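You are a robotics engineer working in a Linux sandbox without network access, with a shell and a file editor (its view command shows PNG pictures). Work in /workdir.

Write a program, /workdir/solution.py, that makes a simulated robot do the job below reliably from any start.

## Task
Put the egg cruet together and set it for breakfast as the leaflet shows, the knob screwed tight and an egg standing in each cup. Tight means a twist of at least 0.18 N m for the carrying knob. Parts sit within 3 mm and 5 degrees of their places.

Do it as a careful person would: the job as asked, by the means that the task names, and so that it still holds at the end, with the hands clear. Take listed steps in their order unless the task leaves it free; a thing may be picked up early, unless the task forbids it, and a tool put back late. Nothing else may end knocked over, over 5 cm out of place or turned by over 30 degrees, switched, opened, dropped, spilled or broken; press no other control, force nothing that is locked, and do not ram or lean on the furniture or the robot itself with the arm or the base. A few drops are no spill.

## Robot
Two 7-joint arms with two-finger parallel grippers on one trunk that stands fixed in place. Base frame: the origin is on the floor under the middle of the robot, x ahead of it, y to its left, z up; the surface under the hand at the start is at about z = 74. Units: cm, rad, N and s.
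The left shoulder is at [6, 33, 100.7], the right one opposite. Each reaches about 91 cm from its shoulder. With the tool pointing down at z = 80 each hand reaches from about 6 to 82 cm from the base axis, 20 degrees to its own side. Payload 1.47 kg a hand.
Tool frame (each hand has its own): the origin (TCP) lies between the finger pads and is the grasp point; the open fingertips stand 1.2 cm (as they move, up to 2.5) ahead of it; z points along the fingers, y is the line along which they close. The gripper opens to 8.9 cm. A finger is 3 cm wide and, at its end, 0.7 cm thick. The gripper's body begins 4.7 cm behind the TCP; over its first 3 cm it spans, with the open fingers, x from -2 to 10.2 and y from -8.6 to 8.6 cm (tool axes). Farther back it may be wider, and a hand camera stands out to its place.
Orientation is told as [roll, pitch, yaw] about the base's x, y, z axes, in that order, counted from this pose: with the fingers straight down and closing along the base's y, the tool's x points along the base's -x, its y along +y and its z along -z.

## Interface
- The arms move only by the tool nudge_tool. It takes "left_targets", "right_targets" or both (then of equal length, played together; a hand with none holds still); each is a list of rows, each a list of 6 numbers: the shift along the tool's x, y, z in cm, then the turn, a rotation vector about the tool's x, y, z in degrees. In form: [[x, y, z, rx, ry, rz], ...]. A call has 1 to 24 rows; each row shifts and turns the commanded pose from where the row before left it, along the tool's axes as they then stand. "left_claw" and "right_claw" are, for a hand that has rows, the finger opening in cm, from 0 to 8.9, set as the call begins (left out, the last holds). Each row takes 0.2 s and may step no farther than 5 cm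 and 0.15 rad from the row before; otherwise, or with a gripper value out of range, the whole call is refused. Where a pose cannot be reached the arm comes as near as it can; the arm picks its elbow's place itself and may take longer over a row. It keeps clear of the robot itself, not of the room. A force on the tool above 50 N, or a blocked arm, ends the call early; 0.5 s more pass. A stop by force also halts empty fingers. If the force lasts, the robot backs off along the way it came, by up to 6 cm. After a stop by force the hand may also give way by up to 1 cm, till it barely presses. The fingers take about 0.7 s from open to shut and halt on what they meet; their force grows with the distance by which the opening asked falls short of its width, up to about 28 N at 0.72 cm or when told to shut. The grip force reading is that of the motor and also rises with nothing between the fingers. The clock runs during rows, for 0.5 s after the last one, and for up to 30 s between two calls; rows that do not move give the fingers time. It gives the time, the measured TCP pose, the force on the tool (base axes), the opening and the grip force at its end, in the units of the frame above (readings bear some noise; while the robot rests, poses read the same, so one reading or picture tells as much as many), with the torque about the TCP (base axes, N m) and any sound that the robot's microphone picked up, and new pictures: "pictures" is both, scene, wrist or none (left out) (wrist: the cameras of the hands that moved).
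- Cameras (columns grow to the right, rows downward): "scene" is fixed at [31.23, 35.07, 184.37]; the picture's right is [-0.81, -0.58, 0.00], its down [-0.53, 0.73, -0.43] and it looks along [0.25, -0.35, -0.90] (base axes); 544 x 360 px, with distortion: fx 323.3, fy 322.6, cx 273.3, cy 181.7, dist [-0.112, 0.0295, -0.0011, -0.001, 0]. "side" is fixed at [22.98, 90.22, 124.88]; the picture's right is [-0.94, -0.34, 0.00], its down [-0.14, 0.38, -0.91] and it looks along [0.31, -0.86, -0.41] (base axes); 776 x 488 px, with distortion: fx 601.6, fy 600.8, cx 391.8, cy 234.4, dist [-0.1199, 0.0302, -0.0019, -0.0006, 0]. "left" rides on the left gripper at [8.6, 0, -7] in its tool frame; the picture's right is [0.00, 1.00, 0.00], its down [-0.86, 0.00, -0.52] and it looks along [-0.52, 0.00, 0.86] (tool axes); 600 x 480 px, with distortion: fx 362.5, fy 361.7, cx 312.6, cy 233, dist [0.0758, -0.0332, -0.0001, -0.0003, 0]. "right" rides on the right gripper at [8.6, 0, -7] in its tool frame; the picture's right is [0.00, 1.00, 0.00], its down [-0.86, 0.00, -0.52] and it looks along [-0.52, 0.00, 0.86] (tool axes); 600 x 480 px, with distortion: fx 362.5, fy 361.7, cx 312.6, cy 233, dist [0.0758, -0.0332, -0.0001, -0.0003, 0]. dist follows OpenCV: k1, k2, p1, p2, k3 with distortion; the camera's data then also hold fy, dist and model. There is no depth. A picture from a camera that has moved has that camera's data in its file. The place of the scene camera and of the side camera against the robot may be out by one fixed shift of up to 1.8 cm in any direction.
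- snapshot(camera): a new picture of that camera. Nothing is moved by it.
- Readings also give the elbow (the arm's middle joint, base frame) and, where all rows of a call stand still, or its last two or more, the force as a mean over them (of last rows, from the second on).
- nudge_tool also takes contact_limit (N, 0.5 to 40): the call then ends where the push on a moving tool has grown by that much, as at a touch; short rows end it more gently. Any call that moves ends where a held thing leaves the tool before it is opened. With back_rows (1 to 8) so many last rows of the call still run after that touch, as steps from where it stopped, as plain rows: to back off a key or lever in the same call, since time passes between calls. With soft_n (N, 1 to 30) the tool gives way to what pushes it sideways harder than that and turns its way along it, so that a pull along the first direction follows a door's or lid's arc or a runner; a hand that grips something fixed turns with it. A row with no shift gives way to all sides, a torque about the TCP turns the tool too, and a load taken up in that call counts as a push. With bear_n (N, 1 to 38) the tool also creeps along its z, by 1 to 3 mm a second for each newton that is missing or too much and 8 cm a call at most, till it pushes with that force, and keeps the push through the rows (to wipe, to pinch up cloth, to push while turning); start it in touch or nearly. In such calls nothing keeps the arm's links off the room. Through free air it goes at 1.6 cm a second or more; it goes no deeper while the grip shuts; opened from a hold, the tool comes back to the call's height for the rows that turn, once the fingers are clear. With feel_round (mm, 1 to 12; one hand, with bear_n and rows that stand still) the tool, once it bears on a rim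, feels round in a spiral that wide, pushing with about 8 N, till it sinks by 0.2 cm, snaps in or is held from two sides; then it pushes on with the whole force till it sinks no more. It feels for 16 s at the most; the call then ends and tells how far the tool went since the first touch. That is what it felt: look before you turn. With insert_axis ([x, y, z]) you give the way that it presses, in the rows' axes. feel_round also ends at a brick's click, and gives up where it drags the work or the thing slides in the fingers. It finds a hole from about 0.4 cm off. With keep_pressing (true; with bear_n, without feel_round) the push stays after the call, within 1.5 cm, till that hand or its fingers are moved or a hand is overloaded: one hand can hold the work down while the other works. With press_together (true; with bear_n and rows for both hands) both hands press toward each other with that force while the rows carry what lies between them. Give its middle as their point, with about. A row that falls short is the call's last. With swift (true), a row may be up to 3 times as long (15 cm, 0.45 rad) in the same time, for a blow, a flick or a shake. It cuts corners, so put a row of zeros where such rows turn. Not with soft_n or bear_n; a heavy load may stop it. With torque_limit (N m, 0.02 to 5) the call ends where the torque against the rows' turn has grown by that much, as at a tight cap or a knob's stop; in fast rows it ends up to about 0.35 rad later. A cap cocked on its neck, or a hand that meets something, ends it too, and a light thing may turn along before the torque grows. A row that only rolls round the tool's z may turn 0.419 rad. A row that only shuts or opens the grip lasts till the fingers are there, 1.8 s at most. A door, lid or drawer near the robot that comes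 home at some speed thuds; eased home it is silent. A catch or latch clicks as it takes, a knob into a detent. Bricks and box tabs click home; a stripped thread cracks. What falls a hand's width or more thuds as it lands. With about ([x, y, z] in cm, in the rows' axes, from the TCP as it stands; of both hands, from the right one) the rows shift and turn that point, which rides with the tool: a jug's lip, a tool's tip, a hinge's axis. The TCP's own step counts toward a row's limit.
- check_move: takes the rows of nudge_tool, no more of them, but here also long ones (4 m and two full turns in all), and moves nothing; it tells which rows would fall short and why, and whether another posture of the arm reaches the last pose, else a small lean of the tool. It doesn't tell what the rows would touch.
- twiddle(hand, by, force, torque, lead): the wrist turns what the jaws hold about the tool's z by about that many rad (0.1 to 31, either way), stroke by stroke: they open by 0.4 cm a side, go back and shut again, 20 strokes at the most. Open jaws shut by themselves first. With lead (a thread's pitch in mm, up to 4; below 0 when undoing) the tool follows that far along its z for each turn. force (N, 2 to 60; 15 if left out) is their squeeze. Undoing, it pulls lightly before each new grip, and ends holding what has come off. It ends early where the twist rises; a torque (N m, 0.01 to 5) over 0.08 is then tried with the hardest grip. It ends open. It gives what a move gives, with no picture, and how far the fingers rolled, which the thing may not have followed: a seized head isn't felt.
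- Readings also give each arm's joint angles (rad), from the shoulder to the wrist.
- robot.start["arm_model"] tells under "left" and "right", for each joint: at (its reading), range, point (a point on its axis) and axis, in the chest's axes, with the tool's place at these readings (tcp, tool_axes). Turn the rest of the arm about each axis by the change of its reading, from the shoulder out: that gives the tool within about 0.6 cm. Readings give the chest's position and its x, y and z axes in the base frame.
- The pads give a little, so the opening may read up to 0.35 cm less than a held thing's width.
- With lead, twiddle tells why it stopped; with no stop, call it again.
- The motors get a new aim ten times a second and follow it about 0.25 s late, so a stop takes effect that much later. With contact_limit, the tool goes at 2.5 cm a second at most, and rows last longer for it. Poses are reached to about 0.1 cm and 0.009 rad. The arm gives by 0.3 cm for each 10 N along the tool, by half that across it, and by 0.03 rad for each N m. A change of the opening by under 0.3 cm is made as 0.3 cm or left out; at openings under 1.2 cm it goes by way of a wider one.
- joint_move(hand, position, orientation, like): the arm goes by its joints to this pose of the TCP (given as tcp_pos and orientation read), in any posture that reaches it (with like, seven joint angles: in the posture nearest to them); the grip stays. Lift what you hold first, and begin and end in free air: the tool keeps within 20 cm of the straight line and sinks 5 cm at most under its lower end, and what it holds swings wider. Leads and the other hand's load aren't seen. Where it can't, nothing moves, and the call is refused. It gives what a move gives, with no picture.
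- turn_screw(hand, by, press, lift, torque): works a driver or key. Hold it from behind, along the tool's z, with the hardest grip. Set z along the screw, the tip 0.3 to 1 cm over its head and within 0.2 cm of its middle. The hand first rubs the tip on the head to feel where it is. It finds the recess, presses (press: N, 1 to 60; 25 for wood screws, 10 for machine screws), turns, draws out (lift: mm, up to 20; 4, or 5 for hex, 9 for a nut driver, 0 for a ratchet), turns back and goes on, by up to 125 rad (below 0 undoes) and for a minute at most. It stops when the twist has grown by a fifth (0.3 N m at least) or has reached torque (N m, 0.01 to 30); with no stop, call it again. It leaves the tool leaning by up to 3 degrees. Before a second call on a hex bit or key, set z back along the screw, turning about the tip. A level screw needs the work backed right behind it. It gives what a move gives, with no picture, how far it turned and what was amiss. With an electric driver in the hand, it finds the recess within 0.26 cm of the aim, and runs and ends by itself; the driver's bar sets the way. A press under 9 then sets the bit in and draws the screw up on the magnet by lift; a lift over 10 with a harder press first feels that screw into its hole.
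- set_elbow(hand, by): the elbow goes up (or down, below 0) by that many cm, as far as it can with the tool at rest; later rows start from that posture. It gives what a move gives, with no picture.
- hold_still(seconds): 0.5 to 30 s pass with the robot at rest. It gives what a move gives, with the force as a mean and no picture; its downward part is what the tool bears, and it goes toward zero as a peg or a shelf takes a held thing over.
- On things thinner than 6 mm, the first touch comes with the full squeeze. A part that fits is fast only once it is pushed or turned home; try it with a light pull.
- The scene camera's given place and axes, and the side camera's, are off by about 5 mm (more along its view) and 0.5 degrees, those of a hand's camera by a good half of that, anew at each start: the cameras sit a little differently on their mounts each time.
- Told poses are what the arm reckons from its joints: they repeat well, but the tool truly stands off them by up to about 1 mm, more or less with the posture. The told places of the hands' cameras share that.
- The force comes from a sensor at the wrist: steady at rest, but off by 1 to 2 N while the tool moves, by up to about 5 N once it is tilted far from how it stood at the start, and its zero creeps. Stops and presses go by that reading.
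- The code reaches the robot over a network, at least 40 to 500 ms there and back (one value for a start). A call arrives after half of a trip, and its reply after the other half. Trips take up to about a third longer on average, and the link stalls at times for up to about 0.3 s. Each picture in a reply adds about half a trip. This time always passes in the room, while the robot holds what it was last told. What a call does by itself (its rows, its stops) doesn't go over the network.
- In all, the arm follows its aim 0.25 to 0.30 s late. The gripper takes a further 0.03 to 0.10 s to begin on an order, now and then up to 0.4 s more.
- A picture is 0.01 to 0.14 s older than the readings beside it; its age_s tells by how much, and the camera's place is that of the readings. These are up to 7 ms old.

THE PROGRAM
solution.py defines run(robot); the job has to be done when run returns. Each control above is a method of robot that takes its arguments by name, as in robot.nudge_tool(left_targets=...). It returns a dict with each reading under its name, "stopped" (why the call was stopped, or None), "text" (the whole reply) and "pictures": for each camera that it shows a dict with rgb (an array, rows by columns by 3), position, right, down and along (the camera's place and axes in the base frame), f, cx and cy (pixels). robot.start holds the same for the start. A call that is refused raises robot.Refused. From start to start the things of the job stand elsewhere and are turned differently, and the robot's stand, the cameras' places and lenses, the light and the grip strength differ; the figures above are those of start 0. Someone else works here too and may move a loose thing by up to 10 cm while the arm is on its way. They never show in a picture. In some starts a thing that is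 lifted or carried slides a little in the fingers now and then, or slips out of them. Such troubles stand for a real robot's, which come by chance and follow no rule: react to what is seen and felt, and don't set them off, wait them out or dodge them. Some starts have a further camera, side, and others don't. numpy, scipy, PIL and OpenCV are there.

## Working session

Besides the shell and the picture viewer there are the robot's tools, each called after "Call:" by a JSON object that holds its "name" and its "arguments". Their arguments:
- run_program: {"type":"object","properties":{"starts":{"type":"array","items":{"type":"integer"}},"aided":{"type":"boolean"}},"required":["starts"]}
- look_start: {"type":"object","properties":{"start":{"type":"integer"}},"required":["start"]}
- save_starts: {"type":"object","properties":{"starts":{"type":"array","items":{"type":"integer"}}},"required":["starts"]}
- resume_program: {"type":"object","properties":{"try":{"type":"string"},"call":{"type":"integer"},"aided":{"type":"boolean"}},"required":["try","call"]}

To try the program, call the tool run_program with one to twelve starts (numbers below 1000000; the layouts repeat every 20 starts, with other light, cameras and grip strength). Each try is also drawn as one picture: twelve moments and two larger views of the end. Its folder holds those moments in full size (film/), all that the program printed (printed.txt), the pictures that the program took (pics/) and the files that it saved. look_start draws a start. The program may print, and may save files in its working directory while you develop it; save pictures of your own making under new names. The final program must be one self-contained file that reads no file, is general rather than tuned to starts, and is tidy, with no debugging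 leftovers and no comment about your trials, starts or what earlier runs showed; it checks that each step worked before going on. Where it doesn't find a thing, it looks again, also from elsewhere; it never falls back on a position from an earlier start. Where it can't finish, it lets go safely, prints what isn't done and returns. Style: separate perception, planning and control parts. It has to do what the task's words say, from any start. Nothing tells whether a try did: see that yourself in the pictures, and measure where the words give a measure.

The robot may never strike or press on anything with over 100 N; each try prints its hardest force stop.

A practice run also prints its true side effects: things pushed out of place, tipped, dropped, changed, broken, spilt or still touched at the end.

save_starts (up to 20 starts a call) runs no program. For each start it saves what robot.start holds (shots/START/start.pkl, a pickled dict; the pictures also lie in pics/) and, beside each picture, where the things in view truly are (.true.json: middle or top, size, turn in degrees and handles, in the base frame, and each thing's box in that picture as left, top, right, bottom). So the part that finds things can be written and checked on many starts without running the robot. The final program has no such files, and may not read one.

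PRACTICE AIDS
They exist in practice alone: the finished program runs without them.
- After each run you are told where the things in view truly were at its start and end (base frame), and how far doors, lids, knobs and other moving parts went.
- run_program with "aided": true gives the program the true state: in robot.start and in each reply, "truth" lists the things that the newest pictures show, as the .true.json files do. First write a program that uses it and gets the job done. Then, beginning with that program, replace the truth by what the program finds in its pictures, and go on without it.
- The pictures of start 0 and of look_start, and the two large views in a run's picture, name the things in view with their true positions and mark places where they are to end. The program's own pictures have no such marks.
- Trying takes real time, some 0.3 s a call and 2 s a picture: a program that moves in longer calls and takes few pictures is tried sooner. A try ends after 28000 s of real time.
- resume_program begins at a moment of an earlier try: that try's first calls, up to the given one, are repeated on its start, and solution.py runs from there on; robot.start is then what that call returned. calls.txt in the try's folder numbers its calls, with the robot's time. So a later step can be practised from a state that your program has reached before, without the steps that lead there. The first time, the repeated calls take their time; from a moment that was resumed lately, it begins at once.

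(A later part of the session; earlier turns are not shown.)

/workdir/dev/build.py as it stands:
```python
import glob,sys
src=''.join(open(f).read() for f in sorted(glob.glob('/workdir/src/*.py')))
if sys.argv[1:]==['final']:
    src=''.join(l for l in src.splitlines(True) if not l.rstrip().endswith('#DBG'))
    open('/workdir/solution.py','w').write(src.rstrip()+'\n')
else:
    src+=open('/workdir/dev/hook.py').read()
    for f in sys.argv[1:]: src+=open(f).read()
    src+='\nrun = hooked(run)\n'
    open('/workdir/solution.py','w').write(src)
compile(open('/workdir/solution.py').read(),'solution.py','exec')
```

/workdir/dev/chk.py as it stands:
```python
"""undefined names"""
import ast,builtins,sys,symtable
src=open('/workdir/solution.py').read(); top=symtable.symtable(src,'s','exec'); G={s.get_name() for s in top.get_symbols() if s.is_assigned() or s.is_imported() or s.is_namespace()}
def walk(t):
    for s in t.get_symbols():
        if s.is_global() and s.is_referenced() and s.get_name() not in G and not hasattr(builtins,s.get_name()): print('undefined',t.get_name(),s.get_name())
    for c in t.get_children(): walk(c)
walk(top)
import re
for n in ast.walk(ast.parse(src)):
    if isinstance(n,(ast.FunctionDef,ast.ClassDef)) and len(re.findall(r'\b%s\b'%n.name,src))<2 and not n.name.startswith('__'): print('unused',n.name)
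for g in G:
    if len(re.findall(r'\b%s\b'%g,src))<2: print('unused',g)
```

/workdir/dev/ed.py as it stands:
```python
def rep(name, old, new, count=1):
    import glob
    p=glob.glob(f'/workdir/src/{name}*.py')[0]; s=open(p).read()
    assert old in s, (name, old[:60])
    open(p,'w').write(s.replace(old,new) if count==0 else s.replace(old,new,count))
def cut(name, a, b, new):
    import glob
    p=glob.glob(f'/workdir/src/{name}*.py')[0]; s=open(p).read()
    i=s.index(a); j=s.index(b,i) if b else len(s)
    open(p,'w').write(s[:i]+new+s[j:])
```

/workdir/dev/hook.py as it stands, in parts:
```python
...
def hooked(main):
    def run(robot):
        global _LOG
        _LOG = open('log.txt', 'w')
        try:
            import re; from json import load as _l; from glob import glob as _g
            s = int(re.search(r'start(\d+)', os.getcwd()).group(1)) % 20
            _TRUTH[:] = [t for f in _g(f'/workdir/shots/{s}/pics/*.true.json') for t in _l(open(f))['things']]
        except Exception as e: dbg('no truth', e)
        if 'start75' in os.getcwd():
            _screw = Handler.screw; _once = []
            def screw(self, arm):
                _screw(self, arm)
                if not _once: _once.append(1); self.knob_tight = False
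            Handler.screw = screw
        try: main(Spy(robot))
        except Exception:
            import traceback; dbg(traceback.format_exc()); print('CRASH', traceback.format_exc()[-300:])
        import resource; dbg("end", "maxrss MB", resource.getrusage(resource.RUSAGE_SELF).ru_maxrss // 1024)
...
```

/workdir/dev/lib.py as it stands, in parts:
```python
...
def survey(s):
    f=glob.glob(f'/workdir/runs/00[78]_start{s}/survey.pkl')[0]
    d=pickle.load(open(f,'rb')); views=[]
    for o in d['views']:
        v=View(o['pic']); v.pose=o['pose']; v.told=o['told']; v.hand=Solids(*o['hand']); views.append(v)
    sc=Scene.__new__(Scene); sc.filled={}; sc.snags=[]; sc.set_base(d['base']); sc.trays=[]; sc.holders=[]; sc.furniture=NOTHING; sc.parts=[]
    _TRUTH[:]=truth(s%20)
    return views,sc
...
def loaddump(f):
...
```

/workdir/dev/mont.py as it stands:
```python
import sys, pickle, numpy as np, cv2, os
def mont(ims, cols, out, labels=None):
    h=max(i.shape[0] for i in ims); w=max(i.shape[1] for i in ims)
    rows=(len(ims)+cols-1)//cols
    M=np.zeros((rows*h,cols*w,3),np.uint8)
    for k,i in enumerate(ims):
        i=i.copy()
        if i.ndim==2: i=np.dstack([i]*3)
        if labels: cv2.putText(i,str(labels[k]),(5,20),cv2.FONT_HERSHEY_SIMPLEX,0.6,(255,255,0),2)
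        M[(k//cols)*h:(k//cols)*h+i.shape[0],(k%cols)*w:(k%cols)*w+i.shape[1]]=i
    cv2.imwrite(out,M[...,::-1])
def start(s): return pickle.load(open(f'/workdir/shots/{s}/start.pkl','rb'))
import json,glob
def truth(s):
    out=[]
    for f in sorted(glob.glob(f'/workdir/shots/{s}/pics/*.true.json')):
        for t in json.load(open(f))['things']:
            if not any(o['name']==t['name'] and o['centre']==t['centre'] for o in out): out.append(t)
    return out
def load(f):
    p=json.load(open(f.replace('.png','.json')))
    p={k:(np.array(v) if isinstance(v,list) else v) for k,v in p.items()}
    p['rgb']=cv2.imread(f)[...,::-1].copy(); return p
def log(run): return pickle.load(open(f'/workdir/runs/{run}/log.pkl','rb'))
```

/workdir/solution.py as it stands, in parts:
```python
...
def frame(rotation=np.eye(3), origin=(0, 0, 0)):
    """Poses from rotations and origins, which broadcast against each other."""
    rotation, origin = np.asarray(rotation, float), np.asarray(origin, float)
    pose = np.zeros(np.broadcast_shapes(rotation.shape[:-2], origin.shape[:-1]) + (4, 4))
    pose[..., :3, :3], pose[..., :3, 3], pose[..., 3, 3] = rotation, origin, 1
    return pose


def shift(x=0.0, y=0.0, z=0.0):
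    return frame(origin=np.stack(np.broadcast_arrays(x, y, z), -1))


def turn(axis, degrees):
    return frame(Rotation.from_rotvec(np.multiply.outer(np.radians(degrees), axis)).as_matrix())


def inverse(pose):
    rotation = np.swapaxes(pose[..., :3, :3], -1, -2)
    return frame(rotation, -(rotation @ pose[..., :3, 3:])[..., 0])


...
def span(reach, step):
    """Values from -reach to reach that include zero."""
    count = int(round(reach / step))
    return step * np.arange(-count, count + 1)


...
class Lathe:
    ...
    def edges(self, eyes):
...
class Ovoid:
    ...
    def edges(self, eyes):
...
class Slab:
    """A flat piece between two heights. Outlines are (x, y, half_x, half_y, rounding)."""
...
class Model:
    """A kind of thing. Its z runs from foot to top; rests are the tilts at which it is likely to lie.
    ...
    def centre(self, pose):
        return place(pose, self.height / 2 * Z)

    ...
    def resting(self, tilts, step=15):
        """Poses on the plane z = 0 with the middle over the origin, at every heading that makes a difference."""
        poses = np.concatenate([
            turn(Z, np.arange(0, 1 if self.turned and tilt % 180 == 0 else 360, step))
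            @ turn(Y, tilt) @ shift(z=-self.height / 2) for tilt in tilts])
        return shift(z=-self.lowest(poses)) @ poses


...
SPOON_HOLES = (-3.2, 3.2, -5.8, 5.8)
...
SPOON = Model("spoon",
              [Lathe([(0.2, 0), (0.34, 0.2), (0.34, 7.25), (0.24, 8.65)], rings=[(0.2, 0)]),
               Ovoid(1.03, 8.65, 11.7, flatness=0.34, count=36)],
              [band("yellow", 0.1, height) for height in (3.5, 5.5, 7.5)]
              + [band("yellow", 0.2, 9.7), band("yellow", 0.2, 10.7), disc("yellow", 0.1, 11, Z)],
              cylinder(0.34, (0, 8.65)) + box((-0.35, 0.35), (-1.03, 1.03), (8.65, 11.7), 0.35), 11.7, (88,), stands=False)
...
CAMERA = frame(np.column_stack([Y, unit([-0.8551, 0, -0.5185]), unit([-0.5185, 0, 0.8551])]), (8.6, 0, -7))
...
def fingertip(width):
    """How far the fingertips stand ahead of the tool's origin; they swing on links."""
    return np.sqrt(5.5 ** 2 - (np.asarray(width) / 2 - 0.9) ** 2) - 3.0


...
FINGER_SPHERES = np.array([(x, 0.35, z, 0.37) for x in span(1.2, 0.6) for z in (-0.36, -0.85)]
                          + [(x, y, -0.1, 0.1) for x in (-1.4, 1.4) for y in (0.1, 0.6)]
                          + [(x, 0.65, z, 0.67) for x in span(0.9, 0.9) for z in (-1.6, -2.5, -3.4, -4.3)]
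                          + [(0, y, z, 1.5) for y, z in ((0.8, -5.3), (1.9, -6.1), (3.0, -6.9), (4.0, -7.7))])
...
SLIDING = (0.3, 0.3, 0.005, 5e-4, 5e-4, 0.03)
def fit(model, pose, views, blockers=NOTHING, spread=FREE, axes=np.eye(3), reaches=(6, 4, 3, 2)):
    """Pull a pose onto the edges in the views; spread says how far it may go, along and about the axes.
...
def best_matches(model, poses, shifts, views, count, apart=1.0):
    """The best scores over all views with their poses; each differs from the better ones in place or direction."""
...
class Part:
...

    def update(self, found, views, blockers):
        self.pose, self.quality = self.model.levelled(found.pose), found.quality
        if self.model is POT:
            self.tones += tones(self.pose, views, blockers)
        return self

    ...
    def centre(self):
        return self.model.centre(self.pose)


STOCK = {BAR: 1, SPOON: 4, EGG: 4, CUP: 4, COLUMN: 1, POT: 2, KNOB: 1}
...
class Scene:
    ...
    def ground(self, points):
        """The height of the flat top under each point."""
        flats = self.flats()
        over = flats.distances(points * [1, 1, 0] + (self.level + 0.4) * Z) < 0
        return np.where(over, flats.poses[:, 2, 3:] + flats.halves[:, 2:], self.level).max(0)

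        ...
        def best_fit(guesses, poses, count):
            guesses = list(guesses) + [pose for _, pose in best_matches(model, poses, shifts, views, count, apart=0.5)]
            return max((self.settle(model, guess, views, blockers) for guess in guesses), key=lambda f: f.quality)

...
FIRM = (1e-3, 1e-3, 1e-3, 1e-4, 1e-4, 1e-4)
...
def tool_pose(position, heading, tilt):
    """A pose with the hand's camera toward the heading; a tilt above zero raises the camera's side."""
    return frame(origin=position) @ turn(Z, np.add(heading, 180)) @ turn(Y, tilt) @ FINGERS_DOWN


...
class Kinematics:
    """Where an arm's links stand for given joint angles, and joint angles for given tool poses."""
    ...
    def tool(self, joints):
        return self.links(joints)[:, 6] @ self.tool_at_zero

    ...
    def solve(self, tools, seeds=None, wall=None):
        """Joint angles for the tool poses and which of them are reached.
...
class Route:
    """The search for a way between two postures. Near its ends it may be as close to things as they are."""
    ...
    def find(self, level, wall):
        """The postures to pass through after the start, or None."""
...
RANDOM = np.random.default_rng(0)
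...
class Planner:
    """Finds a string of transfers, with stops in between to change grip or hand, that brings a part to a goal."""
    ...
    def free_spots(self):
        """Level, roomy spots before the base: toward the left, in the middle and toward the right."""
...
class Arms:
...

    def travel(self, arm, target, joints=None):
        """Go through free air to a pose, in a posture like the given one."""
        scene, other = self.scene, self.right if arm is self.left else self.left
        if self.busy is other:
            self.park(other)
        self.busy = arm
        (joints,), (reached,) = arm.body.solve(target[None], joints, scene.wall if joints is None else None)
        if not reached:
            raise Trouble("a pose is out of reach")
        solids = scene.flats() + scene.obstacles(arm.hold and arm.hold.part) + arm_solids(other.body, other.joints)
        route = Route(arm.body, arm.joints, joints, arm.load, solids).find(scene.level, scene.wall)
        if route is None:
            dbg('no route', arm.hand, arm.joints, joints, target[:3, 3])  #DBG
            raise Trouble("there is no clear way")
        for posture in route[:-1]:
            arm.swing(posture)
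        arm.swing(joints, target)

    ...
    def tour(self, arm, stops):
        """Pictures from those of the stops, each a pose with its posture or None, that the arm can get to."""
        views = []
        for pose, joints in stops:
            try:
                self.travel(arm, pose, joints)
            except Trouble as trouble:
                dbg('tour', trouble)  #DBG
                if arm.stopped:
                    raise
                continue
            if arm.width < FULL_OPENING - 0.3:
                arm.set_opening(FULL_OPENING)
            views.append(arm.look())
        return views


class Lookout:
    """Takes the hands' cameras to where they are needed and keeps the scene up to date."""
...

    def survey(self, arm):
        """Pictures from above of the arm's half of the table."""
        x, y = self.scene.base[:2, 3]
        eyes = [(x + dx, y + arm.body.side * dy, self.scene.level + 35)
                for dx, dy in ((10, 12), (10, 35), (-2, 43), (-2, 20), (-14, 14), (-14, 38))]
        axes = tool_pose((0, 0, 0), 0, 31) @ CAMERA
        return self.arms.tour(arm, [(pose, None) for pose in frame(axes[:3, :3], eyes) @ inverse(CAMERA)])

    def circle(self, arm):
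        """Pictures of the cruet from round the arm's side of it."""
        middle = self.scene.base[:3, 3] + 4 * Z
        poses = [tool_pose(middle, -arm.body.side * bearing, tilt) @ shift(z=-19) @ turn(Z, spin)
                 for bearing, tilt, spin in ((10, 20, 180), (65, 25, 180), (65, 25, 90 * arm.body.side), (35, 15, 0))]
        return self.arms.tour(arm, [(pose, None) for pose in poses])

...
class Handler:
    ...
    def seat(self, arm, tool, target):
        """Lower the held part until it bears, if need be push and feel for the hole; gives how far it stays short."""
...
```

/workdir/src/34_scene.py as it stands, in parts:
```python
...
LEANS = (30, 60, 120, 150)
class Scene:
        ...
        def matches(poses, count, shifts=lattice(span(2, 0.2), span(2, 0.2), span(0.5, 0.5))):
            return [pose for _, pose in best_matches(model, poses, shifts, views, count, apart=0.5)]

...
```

```bash
cd /workdir/dev; cat > e42.py <<'EOF'
from ed import *
cut('54','    def survey(self','    def circle','''    def survey(self, arm):
        """Pictures from above of the arm's half of the table; while a part is missing, from ever new angles."""
        scene = self.scene
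        spots = [(*scene.base[:2, 3] + (dx, arm.body.side * dy), scene.level)
                 for dx, dy in ((10, 12), (10, 35), (-2, 43), (-2, 20), (-14, 14), (-14, 38))]
        eyes = frame((tool_pose((0, 0, 0), 0, 31) @ CAMERA)[:3, :3], spots)
        if self.surveyed and any(map(scene.missing, STOCK)):
            eyes = eyes @ turn(Z, RANDOM.uniform(-60, 60, len(eyes))) @ turn(X, RANDOM.uniform(-10, 25, len(eyes))) \\
                @ turn(Y, RANDOM.uniform(-25, 25, len(eyes))) @ shift(z=4)
        return self.arms.tour(arm, [(pose, None) for pose in eyes @ shift(z=-35) @ inverse(CAMERA)])

''')
rep('34','''    def update(self, found, views, blockers):
        self.pose,''','''    def update(self, found, views, blockers):
        if np.linalg.norm(self.model.centre(found.pose) - self.centre) > 2:
            self.tones = []
        self.pose,''')
EOF
python e42.py; cat > t35.py <<'EOF'
exec(open('/workdir/dev/lib.py').read())
st=start(11); views,sc,part,d=loaddump(glob.glob('/workdir/runs/022_start71/d264_inspect.pkl')[0])
class A:
    def tour(s,arm,stops):
        P=np.array([p for p,_ in stops]); ok=arm.body.solve(P,wall=sc.wall)[1]
        print(ok.astype(int),(P@CAMERA)[:,:3,3].round(0).tolist(),(P@CAMERA)[0,:3,2]); return ok
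class R: pass
for hand in ('left','right'):
    arm=R(); arm.body=Kinematics(st,hand); a=A(); a.scene=sc; lo=Lookout(a)
    lo.survey(arm); lo.surveyed=True
    for _ in range(4): lo.survey(arm)
EOF
python t35.py 2>&1 | cut -c1-200; python build.py final; awk 'length>120{print FILENAME": "FNR": "length}' ../solution.py; awk 'length>120' ../solution.py
```

```text
[1 1 1 1 1 1] [[69.0, 20.0, 109.0], [69.0, 43.0, 109.0], [57.0, 51.0, 109.0], [57.0, 28.0, 109.0], [45.0, 22.0, 109.0], [45.0, 46.0, 109.0]] [-0.004  0.    -1.   ]
[1 1 1 1 1 1] [[66.0, 30.0, 103.0], [68.0, 28.0, 101.0], [49.0, 50.0, 104.0], [58.0, 13.0, 101.0], [43.0, 35.0, 102.0], [49.0, 42.0, 105.0]] [ 0.087 -0.347 -0.934]
[1 1 1 1 0 0] [[61.0, 22.0, 104.0], [67.0, 39.0, 105.0], [58.0, 35.0, 101.0], [44.0, 23.0, 102.0], [38.0, 25.0, 104.0], [37.0, 43.0, 104.0]] [ 0.243 -0.069 -0.968]
[1 1 1 1 1 1] [[64.0, 8.0, 103.0], [74.0, 49.0, 104.0], [62.0, 57.0, 104.0], [48.0, 18.0, 102.0], [47.0, 31.0, 103.0], [43.0, 33.0, 102.0]] [ 0.161  0.36  -0.919]
[1 1 1 0 1 0] [[69.0, 11.0, 104.0], [62.0, 52.0, 103.0], [61.0, 47.0, 105.0], [46.0, 22.0, 103.0], [43.0, 24.0, 105.0], [32.0, 47.0, 102.0]] [-0.025  0.268 -0.963]
[1 1 1 1 1 1] [[69.0, -4.0, 109.0], [69.0, -27.0, 109.0], [57.0, -35.0, 109.0], [57.0, -12.0, 109.0], [45.0, -6.0, 109.0], [45.0, -30.0, 109.0]] [-0.004  0.    -1.   ]
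[1 1 0 1 0 1] [[57.0, -8.0, 102.0], [72.0, -21.0, 104.0], [48.0, -30.0, 103.0], [51.0, -2.0, 103.0], [38.0, -15.0, 103.0], [45.0, -19.0, 103.0]] [ 0.377  0.123 -0.918]
[0 1 1 1 1 1] [[77.0, -1.0, 104.0], [71.0, -11.0, 100.0], [56.0, -48.0, 102.0], [50.0, -5.0, 103.0], [41.0, -4.0, 105.0], [54.0, -25.0, 103.0]] [-0.258 -0.1   -0.961]
[1 1 1 1 1 1] [[67.0, -14.0, 103.0], [64.0, -27.0, 105.0], [49.0, -21.0, 100.0], [58.0, -8.0, 105.0], [33.0, -8.0, 103.0], [53.0, -31.0, 104.0]] [ 0.046  0.309 -0.95 ]
[0 1 1 1 1 0] [[71.0, 10.0, 101.0], [66.0, -33.0, 104.0], [56.0, -34.0, 105.0], [53.0, -11.0, 105.0], [37.0, 4.0, 102.0], [38.0, -39.0, 103.0]] [-0.088 -0.479 -0.874]
../solution.py: 395: 125
../solution.py: 405: 123
../solution.py: 434: 130
../solution.py: 470: 127
../solution.py: 1054: 123
../solution.py: 1084: 126
../solution.py: 1135: 125
../solution.py: 1274: 124
../solution.py: 1362: 121
../solution.py: 1371: 123
../solution.py: 1451: 121
../solution.py: 1543: 127
../solution.py: 1642: 124
../solution.py: 1649: 123
../solution.py: 2172: 122
            [Slab(0, 1, [(0, 0, 1.3, 7.1, 1.3)], [(0, 0, 0.57, 0.57, 0)] + [(0, y, 0.53, 0.53, 0.53) for y in SPOON_HOLES])],
              cylinder(0.34, (0, 8.65)) + box((-0.35, 0.35), (-1.03, 1.03), (8.65, 11.7), 0.35), 11.7, (88,), stands=False)
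TEA_BOX = Model("tea box", [Slab(0, 4.2, [(0, 0, 6.2, 9.5, 0)], step=1.0), Slab(5.3, 5.4, holes=[(0, 0, 4.7, 8.0, 0)], step=1.0)],
    finger = FINGER_SPHERES[:, :3] + (np.multiply.outer(widths / 2, Y) + np.multiply.outer(fingertip(widths), Z))[..., None, :]
            near = best_fit(pose for tilt in model.rests + LEANS for pose in matches(model.resting((tilt,), 10), 3, spots))
                guesses += [pose for score, pose in best_matches(model, seat.pose[None], tile / 4.5, near, 1) if score > 0.15]
        found = fit(model, tool @ self.pose, [view], blockers, FIRM if model is SPOON else SLIDING, reaches=(14, 8, 5, 3, 2))
            error = np.hstack([(tools - now)[:, :3, 3] / 25, np.cross(now[:, :3, :3], tools[:, :3, :3], axis=1).sum(2) / 2])
        costs = np.repeat(np.linalg.norm(spots - tool[:3, 3], axis=1), len(leans)) + 8 * np.abs(postures - joints).max(1)
            exits = [[[]] + [[posture] for posture in self.exits(end, self.tools[:, 2, 3].max() + rise)] for end in (0, 1)]
    depths = np.minimum(1.5 - np.abs(edges[..., 0]), fingertip(2.6) - edges[..., 2]).reshape(len(tools), 2, 2, -1).max(3)
            costs += 2.5 * ((np.linalg.norm(way[:, :3, 3], axis=1) < 0.8) & (way[:, 2, 2] > 0.98) & (way[:, 1, 1] ** 2 > 0.95))
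        level = np.all([self.scene.ground(spots + 4.5 * way) == spots[:, 2] for way in turn(Z, span(180, 45))[:, :3, 0]], 0)
        """Stations where the part can wait: those where it stands, and those where it lies, at its usual tilt or these."""
            spot = min(Planner(self.scene, [], hold.part).free_spots(), key=lambda s: np.linalg.norm(s - arm.pose[:3, 3]))
```

```bash
cd /workdir/src; cat 42_routes.py 24_hand.py; sed -n 1,113p 40_kinematics.py | grep -n -B3 -A3 "error = np.hstack"; sed -n 113,168p 22_models.py
```

```text
@dataclass
class Load:
    """What a hand carries on its way: its opening, and spheres round the held part in the tool's frame."""
    width: float
    centres: np.ndarray = field(default_factory=lambda: np.zeros((0, 3)))

    def spheres(self, tools):
        centres = np.concatenate([hand_centres(self.width), self.centres])
        return place(tools, centres), np.concatenate([HAND_RADII, np.full(len(self.centres), 0.2)])


def arm_solids(body, joints):
    """The room that an arm takes."""
    links = body.links(joints[None])
    centres = np.concatenate([body.spheres(links)[0], place(body.tool(joints[None])[0], np.outer((-1, -8, -16), Z))])
    radii = np.concatenate([ARM_SPHERES[:, 4], (7, 11, 6)])
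    return Solids(frame(origin=centres), np.outer(radii, (1, 1, 1)), radii)


def rest_pose(body, scene):
    return tool_pose((40, body.side * 33 + 3, scene.level + 28), 0, 0)


def resting_arm(body, scene):
    """The room that an arm takes while it waits for the other."""
    return arm_solids(body, body.solve(rest_pose(body, scene)[None], wall=scene.wall)[0][0])


def between(start, end, step):
    count = max(1, int(np.ceil(np.abs(end - start).max() / step)))
    return np.linspace(start, end, count + 1)[1:]


class Route:
    """The search for a way between two postures. Near its ends it may be as close to things as they are."""

    def __init__(self, body, start, goal, load, solids):
        self.body, self.load, self.solids = body, load, solids
        self.ends = np.array([start, goal])
        self.tools, self.end_gaps = body.tool(self.ends), self.gaps(self.ends)

    def gaps(self, postures):
        """For each posture, the clearance of the hand with its load and of the arm."""
        links = self.body.links(postures)
        return np.array([self.solids.clearance(*self.load.spheres(links[:, 6] @ self.body.tool_at_zero)),
                         self.solids.clearance(self.body.spheres(links), ARM_SPHERES[:, 4])])

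    def free(self, postures):
        away = np.linalg.norm(self.body.tool(postures)[:, None, :3, 3] - self.tools[:, :3, 3], axis=2)
        needed = (self.end_gaps[:, None] - 0.15 + 0.12 * np.maximum(away - 2, 0)).min(2)
        return (self.gaps(postures) >= np.minimum(needed, [[1.8], [2.0]])).all(0)

    def clear(self, first, second):
        return all(self.free(between(first, second, step)).all() for step in (0.15, 0.02))

    def exits(self, end, height, count=3):
        """The nearest postures that can be got to from an end and have the tool at that height."""
        joints, tool = self.ends[end], self.tools[end]
        leans = turn(unit(np.cross(Z, self.body.shoulder - tool[:3, 3])), (0, 12, 25)) @ frame(tool[:3, :3])
        spots = lattice(span(8, 4), span(8, 4)) + (*tool[:2, 3], height)
        postures, reached = self.body.solve(products(frame(origin=spots), leans), joints)
        costs = np.repeat(np.linalg.norm(spots - tool[:3, 3], axis=1), len(leans)) + 8 * np.abs(postures - joints).max(1)
        ranked = [postures[k] for k in costs.argsort() if reached[k]]
        return list(islice((posture for posture in ranked if self.clear(joints, posture)), count))

    def options(self, level, wall):
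        """Strings of postures to go by, the lowest and shortest first."""
        yield []
        exits = [[]], [[]]
        for rise in (0.5, 4, 8, 13, 19):
            exits = [[[]] + [[posture] for posture in self.exits(end, self.tools[:, 2, 3].max() + rise)] for end in (0, 1)]
            yield from sorted((first + last for first in exits[0] for last in exits[1] if first or last), key=len)
        hubs = tool_pose([(x, self.body.side * y, level + 32) for x, y in ((42, 22), (42, 8), (50, 22))], 0, 0)
        for hub in self.body.solve(hubs, wall=wall)[0]:
            yield from (first + [np.append(hub[:6], spin)] + last
                        for spin in self.ends[:, 6] for first in exits[0] for last in exits[1])

    def find(self, level, wall):
        """The postures to pass through after the start, or None."""
        for option in self.options(level, wall):
            legs = list(zip([self.ends[0]] + option, option + [self.ends[1]]))
            if all(self.clear(*leg) for leg in sorted(legs, key=lambda leg: -np.abs(leg[1] - leg[0]).max())):
                return np.concatenate([between(*leg, 1.2) for leg in legs])
        return None


CAMERA = frame(np.column_stack([Y, unit([-0.8551, 0, -0.5185]), unit([-0.5185, 0, 0.8551])]), (8.6, 0, -7))
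FULL_OPENING = 8.9
WRIST_BEHIND, WRIST_ASIDE, ARM_LENGTH = 24.65, 7.6, 64.9


def fingertip(width):
    """How far the fingertips stand ahead of the tool's origin; they swing on links."""
    return np.sqrt(5.5 ** 2 - (np.asarray(width) / 2 - 0.9) ** 2) - 3.0


# Spheres (x, y, z, radius) round the hand. A finger's are counted from the middle of its pad's tip.
FINGER_SPHERES = np.array([(x, 0.35, z, 0.37) for x in span(1.2, 0.6) for z in (-0.36, -0.85)]
                          + [(x, y, -0.1, 0.1) for x in (-1.4, 1.4) for y in (0.1, 0.6)]
                          + [(x, 0.65, z, 0.67) for x in span(0.9, 0.9) for z in (-1.6, -2.5, -3.4, -4.3)]
                          + [(0, y, z, 1.5) for y, z in ((0.8, -5.3), (1.9, -6.1), (3.0, -6.9), (4.0, -7.7))])
PALM_SPHERES = np.array([(0, y, -7.1, 2.6) for y in span(3.1, 1.55)]
                        + [(0, -2, -10, 3.7), (0, 2, -10, 3.7), (0, -0.8, -13.5, 4.4), (0, 0.8, -13.5, 4.4),
                           (0, 0, -17, 5), (0, 0, -21, 5), (0, -5.4, -16.7, 1.8), (-4.4, 0, -9.4, 2.2),
                           (-4.4, 0, -11.2, 2.2), (9.3, 0, -8.5, 2.6), (7, 0, -10.3, 1.3), (5, 0, -11.6, 1.3)])
HAND_RADII = np.concatenate([FINGER_SPHERES[:, 3], FINGER_SPHERES[:, 3], PALM_SPHERES[:, 3]])
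# Spheres (link, x, outward, z, radius) round the arm, from its shoulder, with all joints at zero.
ARM_SPHERES = np.array([(1, 0, 0, 12, 5), (2, 0, 0, 20, 5), (2, 4, 0, 28, 5.5), (3, 5.25, 6.3, 29.3, 4.7),
                        (3, 1, 6.3, 37, 4.7), (3, -2.5, 1, 42, 4.7), (4, -2.5, 0, 49, 4.5), (4, -2.5, 6, 56, 3.8),
                        (4, -2.5, 6, 63.55, 4.2), (5, -2.5, 0, 63.55, 4.5), (5, -10.1, 0, 62, 4.8)])


def hand_centres(widths):
    """The centres of the hand's spheres in the tool's frame, for one opening or many."""
    widths = np.asarray(widths, float)
    finger = FINGER_SPHERES[:, :3] + (np.multiply.outer(widths / 2, Y) + np.multiply.outer(fingertip(widths), Z))[..., None, :]
    palm = np.broadcast_to(PALM_SPHERES[:, :3], widths.shape + (len(PALM_SPHERES), 3))
    return np.concatenate([finger, finger * [1, -1, 1], palm], -2)


def finger_solids(width):
    """The fingers as they stand in their own camera's sight."""
    tip, pad = fingertip(width), width / 2
    finger = box((-1.7, 1.7), (pad - 0.1, pad + 1.45), (tip - 5, tip + 0.15)) \
        + box((-1.6, 1.6), (pad - 0.4, pad + 5.5), (tip - 9, tip - 3.8))
    return finger + finger.at(turn(Z, 180))


84-            axes = (links[..., :3, :3] @ self.axes[..., None])[..., 0]
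85-            points = (links[..., :3, :3] @ self.points[..., None])[..., 0] + links[..., :3, 3]
86-            now = links[:, 6] @ self.tool_at_zero
87:            error = np.hstack([(tools - now)[:, :3, 3] / 25, np.cross(now[:, :3, :3], tools[:, :3, :3], axis=1).sum(2) / 2])
88-            jacobian = np.concatenate([np.cross(axes, now[:, None, :3, 3] - points) / 25, axes], 2)
89-            normal = jacobian @ np.swapaxes(jacobian, 1, 2) + np.diag(ease + 5e-4)
90-            pull = (jacobian @ error[..., None])[..., 0] - ease * joints
             disc("white", 1.4, 4.3, Z), disc("white", 1.0, 0, -Z)],
            cylinder(1.71, (0, 2.1)) + cylinder(2.2, (2.1, 2.9)) + cylinder(2.45, (2.9, 4.4)), 4.4, (0, 79, 180), True)
EGG = Model("egg", [Ovoid(2.145, 0, 5.7, taper=0.1, count=60)],
            [band("tan", *ring) for ring in ((1.0, 0.3, -3), (1.9, 1.3, -0.5), (2.15, 2.6, 0), (1.8, 4.1, 0.5),
                                             (1.0, 5.3, 2))],
            cylinder(1.55, (0, 5.7)) + cylinder(1.95, (0.7, 4.7)) + cylinder(2.15, (1.4, 3.8)), 5.7, (0, 88), True,
            stands=False)

SPOON_HOLES = (-3.2, 3.2, -5.8, 5.8)
BAR = Model("spoon bar",
            [Slab(0, 1, [(0, 0, 1.3, 7.1, 1.3)], [(0, 0, 0.57, 0.57, 0)] + [(0, y, 0.53, 0.53, 0.53) for y in SPOON_HOLES])],
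            [patch("tan", lattice((-0.6, 0.6), (-4.5, -2, -1.2, 1.2, 2, 4.5), (z,)), normal)
             for z, normal in ((1, Z), (0, -Z))]
            + [patch("tan", lattice((1.3 * side,), span(5, 2), (0.5,)), side * X) for side in (-1, 1)],
            box((-1.3, 1.3), (-7.1, 7.1), (0, 1), 1.3), 1.0, (0, 35, 90), reversible=True)
SPOON = Model("spoon",
              [Lathe([(0.2, 0), (0.34, 0.2), (0.34, 7.25), (0.24, 8.65)], rings=[(0.2, 0)]),
               Ovoid(1.03, 8.65, 11.7, flatness=0.34, count=36)],
              [band("yellow", 0.1, height) for height in (3.5, 5.5, 7.5)]
              + [band("yellow", 0.2, 9.7), band("yellow", 0.2, 10.7), disc("yellow", 0.1, 11, Z)],
              cylinder(0.34, (0, 8.65)) + box((-0.35, 0.35), (-1.03, 1.03), (8.65, 11.7), 0.35), 11.7, (88,), stands=False)

CUP_SEATS = [(4.7, -3.6), (4.7, 3.6), (-4.7, -3.6), (-4.7, 3.6)]
POT_SEATS = {"salt pot": 9.0, "pepper pot": -9.0}
BASE_THICKNESS, POST_HEIGHT, STUD_HEIGHT = 1.7, 5.85, 6.9
BASE_SLAB = box((-7.8, 7.8), (-11.5, 11.5), (-BASE_THICKNESS, 0), 4.0)
POST = box((-0.5, 0.5), (-0.5, 0.5), (0, POST_HEIGHT)) + cylinder(0.3, (POST_HEIGHT, STUD_HEIGHT))
BASE = Model("base",
             [Slab(-0.6, 0, holes=[(x, y, 1.75, 1.75, 1.75) for x, y in CUP_SEATS]
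                   + [(0, y, 1.5, 1.5, 1.5) for y in POT_SEATS.values()], step=0.35),
              Slab(-0.6, 0, holes=[(0, y, 0.485, 0.485, 0.485) for y in SPOON_HOLES], step=0.2)],
             [patch("white", lattice((-2.5, 2.5), (-7.5, -1.5, 1.5, 7.5)), Z)], BASE_SLAB + POST)

TABLE = Model("table", [Slab(-0.1, 0, [(0, 0, 40, 60, 0)], step=2.0)],
              [patch("white", lattice((-36, -25, 0), (-56, 56)), Z)], box((-40, 40), (-60, 60), (-10, 0)))
WALLS = box((-140, 60), (-80, -60), (-70, 200)) + box((40, 60), (-80, 160), (-70, 200)) \
    + box((-100, -77), (-80, 160), (-70, 200))
TRAY_HEIGHT = 0.9
TRAY = Model("tray", [Slab(0, TRAY_HEIGHT, [(0, 0, 12.6, 13.6, 1.5)], step=1.0)],
             [patch("dark", lattice((-11.8, 11.8), span(12, 4), (TRAY_HEIGHT,)), Z),
              patch("dark", lattice(span(8, 4), (-12.8, 12.8), (TRAY_HEIGHT,)), Z)],
             box((-12.6, 12.6), (-13.6, 13.6), (0, TRAY_HEIGHT), 1.5))
RINGS = [(x, y) for x in (-0.3, -8.5) for y in (9.2, 1.0)]
RACK = box((7.2, 9.8), (-4.3, 12.3), (0, 3.7))
RACK_HOLES = [(8.5, y) for y in (10.75, 6.25, 1.75, -2.75)]
TRAY_FITTINGS = sum((cylinder(2.0, (0, 1.8), x, y) for x, y in RINGS), RACK)
LEAFLET_LEAN = turn(Y, -60)
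LEAFLET = Model("leaflet", [Slab(-0.1, 0, [(14.85, 0, 14.85, 21, 0)], step=1.0)],
                [patch("white", lattice((0.5, 29), span(20, 4)), Z)], box((0, 29.7), (-21, 21), (-8, 0)))
TEA_BOX = Model("tea box", [Slab(0, 4.2, [(0, 0, 6.2, 9.5, 0)], step=1.0), Slab(5.3, 5.4, holes=[(0, 0, 4.7, 8.0, 0)], step=1.0)],
                [patch("brown", lattice((-5.4, 0), (-8.7, -4, 4, 8.7), (4.2,)), Z),
                 patch("brown", lattice((-6.2,), (-8.7, -5, 5, 8.7), (1,)), -X),
                 patch("plain", lattice((-7.2,), span(9, 3)), Z)],
                box((-6.2, 6.2), (-9.5, 9.5), (0, 5.4)))
```

```bash
cd /workdir/dev; cat > e43.py <<'EOF'
from ed import *
rep('52','''    def travel(self, arm, target, joints=None):
        """Go through free air to a pose, in a posture like the given one."""''','''    def travel(self, arm, target, joints=None, room=-np.inf):
        """Go through free air to a pose, in a posture like the given one, if the arm has that much room there."""''')
rep('52','''        route = Route(arm.body, arm.joints, joints, arm.load, solids).find(scene.level, scene.wall)
        if route is None:''','''        route = Route(arm.body, arm.joints, joints, arm.load, solids)
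        postures = route.find(scene.level, scene.wall) if route.end_gaps[:, 1].min() > room else None
        if postures is None:''')
rep('52','for posture in route[:-1]:','for posture in postures[:-1]:')
rep('52','self.travel(arm, pose, joints)','self.travel(arm, pose, joints, room=1.0)')
rep('22','''            [Slab(0, 1, [(0, 0, 1.3, 7.1, 1.3)], [(0, 0, 0.57, 0.57, 0)] + [(0, y, 0.53, 0.53, 0.53) for y in SPOON_HOLES])],''',
'''            [Slab(0, 1, [(0, 0, 1.3, 7.1, 1.3)],
                  holes=[(0, 0, 0.57, 0.57, 0)] + [(0, y, 0.53, 0.53, 0.53) for y in SPOON_HOLES])],''')
rep('22','''(8.65, 11.7), 0.35), 11.7, (88,), stands=False)''','''(8.65, 11.7), 0.35), 11.7, (88,),
              stands=False)''')
rep('22','''TEA_BOX = Model("tea box", [Slab(0, 4.2, [(0, 0, 6.2, 9.5, 0)], step=1.0), Slab(5.3, 5.4, holes=[(0, 0, 4.7, 8.0, 0)], step=1.0)],''',
'''TEA_BOX = Model("tea box",
                [Slab(0, 4.2, [(0, 0, 6.2, 9.5, 0)], step=1.0), Slab(5.3, 5.4, holes=[(0, 0, 4.7, 8.0, 0)], step=1.0)],''')
rep('24','''    finger = FINGER_SPHERES[:, :3] + (np.multiply.outer(widths / 2, Y) + np.multiply.outer(fingertip(widths), Z))[..., None, :]
''','''    tips = np.multiply.outer(widths / 2, Y) + np.multiply.outer(fingertip(widths), Z)
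    finger = FINGER_SPHERES[:, :3] + tips[..., None, :]
''')
rep('34','''            near = best_fit(pose for tilt in model.rests + LEANS for pose in matches(model.resting((tilt,), 10), 3, spots))
''','''            near = best_fit(pose for tilt in model.rests + LEANS
                            for pose in matches(model.resting((tilt,), 10), 3, spots))
''')
rep('34','''                guesses += [pose for score, pose in best_matches(model, seat.pose[None], tile / 4.5, near, 1) if score > 0.15]
''','''                seated = best_matches(model, seat.pose[None], tile / 4.5, near, 1)
                guesses += [pose for score, pose in seated if score > 0.15]
''')
rep('36','''        found = fit(model, tool @ self.pose, [view], blockers, FIRM if model is SPOON else SLIDING, reaches=(14, 8, 5, 3, 2))
''','''        spread = FIRM if model is SPOON else SLIDING
        found = fit(model, tool @ self.pose, [view], blockers, spread, reaches=(14, 8, 5, 3, 2))
''')
rep('40','''            error = np.hstack([(tools - now)[:, :3, 3] / 25, np.cross(now[:, :3, :3], tools[:, :3, :3], axis=1).sum(2) / 2])
''','''            twist = np.cross(now[:, :3, :3], tools[:, :3, :3], axis=1).sum(2) / 2
            error = np.hstack([(tools - now)[:, :3, 3] / 25, twist])
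''')
rep('42','''        costs = np.repeat(np.linalg.norm(spots - tool[:3, 3], axis=1), len(leans)) + 8 * np.abs(postures - joints).max(1)
''','''        ways = np.repeat(np.linalg.norm(spots - tool[:3, 3], axis=1), len(leans))
        costs = ways + 8 * np.abs(postures - joints).max(1)
''')
rep('42','''            exits = [[[]] + [[posture] for posture in self.exits(end, self.tools[:, 2, 3].max() + rise)] for end in (0, 1)]
''','''            height = self.tools[:, 2, 3].max() + rise
            exits = [[[]] + [[posture] for posture in self.exits(end, height)] for end in (0, 1)]
''')
rep('44','''    depths = np.minimum(1.5 - np.abs(edges[..., 0]), fingertip(2.6) - edges[..., 2]).reshape(len(tools), 2, 2, -1).max(3)
''','''    covered = np.minimum(1.5 - np.abs(edges[..., 0]), fingertip(2.6) - edges[..., 2])
    depths = covered.reshape(len(tools), 2, 2, -1).max(3)
''')
rep('46','''            costs += 2.5 * ((np.linalg.norm(way[:, :3, 3], axis=1) < 0.8) & (way[:, 2, 2] > 0.98) & (way[:, 1, 1] ** 2 > 0.95))
''','''            near = np.linalg.norm(way[:, :3, 3], axis=1) < 0.8
            costs += 2.5 * (near & (way[:, 2, 2] > 0.98) & (way[:, 1, 1] ** 2 > 0.95))
''')
rep('46','''        level = np.all([self.scene.ground(spots + 4.5 * way) == spots[:, 2] for way in turn(Z, span(180, 45))[:, :3, 0]], 0)
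''','''        ring = 4.5 * turn(Z, span(180, 45))[:, :3, 0]
        level = np.all([self.scene.ground(spots + way) == spots[:, 2] for way in ring], 0)
''')
rep('46','''"""Stations where the part can wait: those where it stands, and those where it lies, at its usual tilt or these."""''','''"""Stations where the part can wait: standing ones, and lying ones at its usual tilt or at the given tilts."""''')
rep('56','''            spot = min(Planner(self.scene, [], hold.part).free_spots(), key=lambda s: np.linalg.norm(s - arm.pose[:3, 3]))
''','''            spots = Planner(self.scene, [], hold.part).free_spots()
            spot = min(spots, key=lambda spot: np.linalg.norm(spot - arm.pose[:3, 3]))
''')
EOF
python e43.py; python build.py final; awk 'length>120' ../solution.py; python build.py; python chk.py | tail -8;  grep -h "\] tour" ../runs/022*/log.txt | sed 's/^\[[^]]*\]//' | sort | uniq -c; cd ..; for s in 69; do n=$(grep -m1 "SLIP" runs/022_start$s/log.txt | sed 's/^\[\([0-9]*\).*/\1/'); grep -B6 "SLIP" runs/022_start$s/log.txt | sed 's/  */ /g' | cut -c1-140; done
```

```text
unused sys
unused _PICS
unused _NAMES
unused _D
[321 776 61] deviation cup 4 [0.13 0.07 0.07] [ 0.1 -0.08 0. ]
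[329 801 70] locate egg [ 64.32 -30.71 77.61] t1 h145 q 0.92 1.00 2.0 ERR [ 0.12 -0.11 -0.09] truth tilt 0
[329 801 71] plan egg 1 ['R:0.0+0.0+0.8(t1>0)']
[331 805 71] ready [-0.07 -0.04 0. ] q 0.89 1.00 0.7 opening 6.60
[334 811 71] held 4.12 [-0.04 -0.01 -0. ] q 0.68 1.00 0.8 ERR [ 0.02 -0.15 -0.07] truth tilt 0
[335 813 71] >> nudge_tool stopped in row 6 (right hand): the held thing left the tool | 
[335 813 71] SLIP 4.12 0.00 [ 64.19 -30.71 83.44]
--
[650 1506 197] deviation pepper pot [0.06 0.05 0.05] [-0.04 -0.05 0. ]
[656 1516 198] locate spoon [ 69.02 -20.65 80.6 ] t1 h165 q 0.71 0.96 1.6 ERR [ 0.12 -0.15 -0.1 ] truth tilt 0
[656 1516 198] plan spoon 1 ['R:0.2+0.2+0.4(t1>0)']
[661 1526 199] ready [ 0.01 -0.05 0. ] q 0.59 0.97 0.8 opening 3.10
[664 1532 199] held 0.44 [ 0. -0. 0.] q 0.51 0.84 0.4 ERR [ 0.06 -0.18 -0.08] truth tilt 0
[665 1535 199] >> nudge_tool stopped in row 7 (right hand): the held thing left the tool | 
[665 1535 199] SLIP 0.44 0.00 [ 68.89 -21.14 91. ]
```

```bash
cd /workdir/dev; sed -i "s/'start75' in/'start66' in/" hook.py; python build.py; cp -r ../src ../bak/src_c7b
```

```text
(no output)
```

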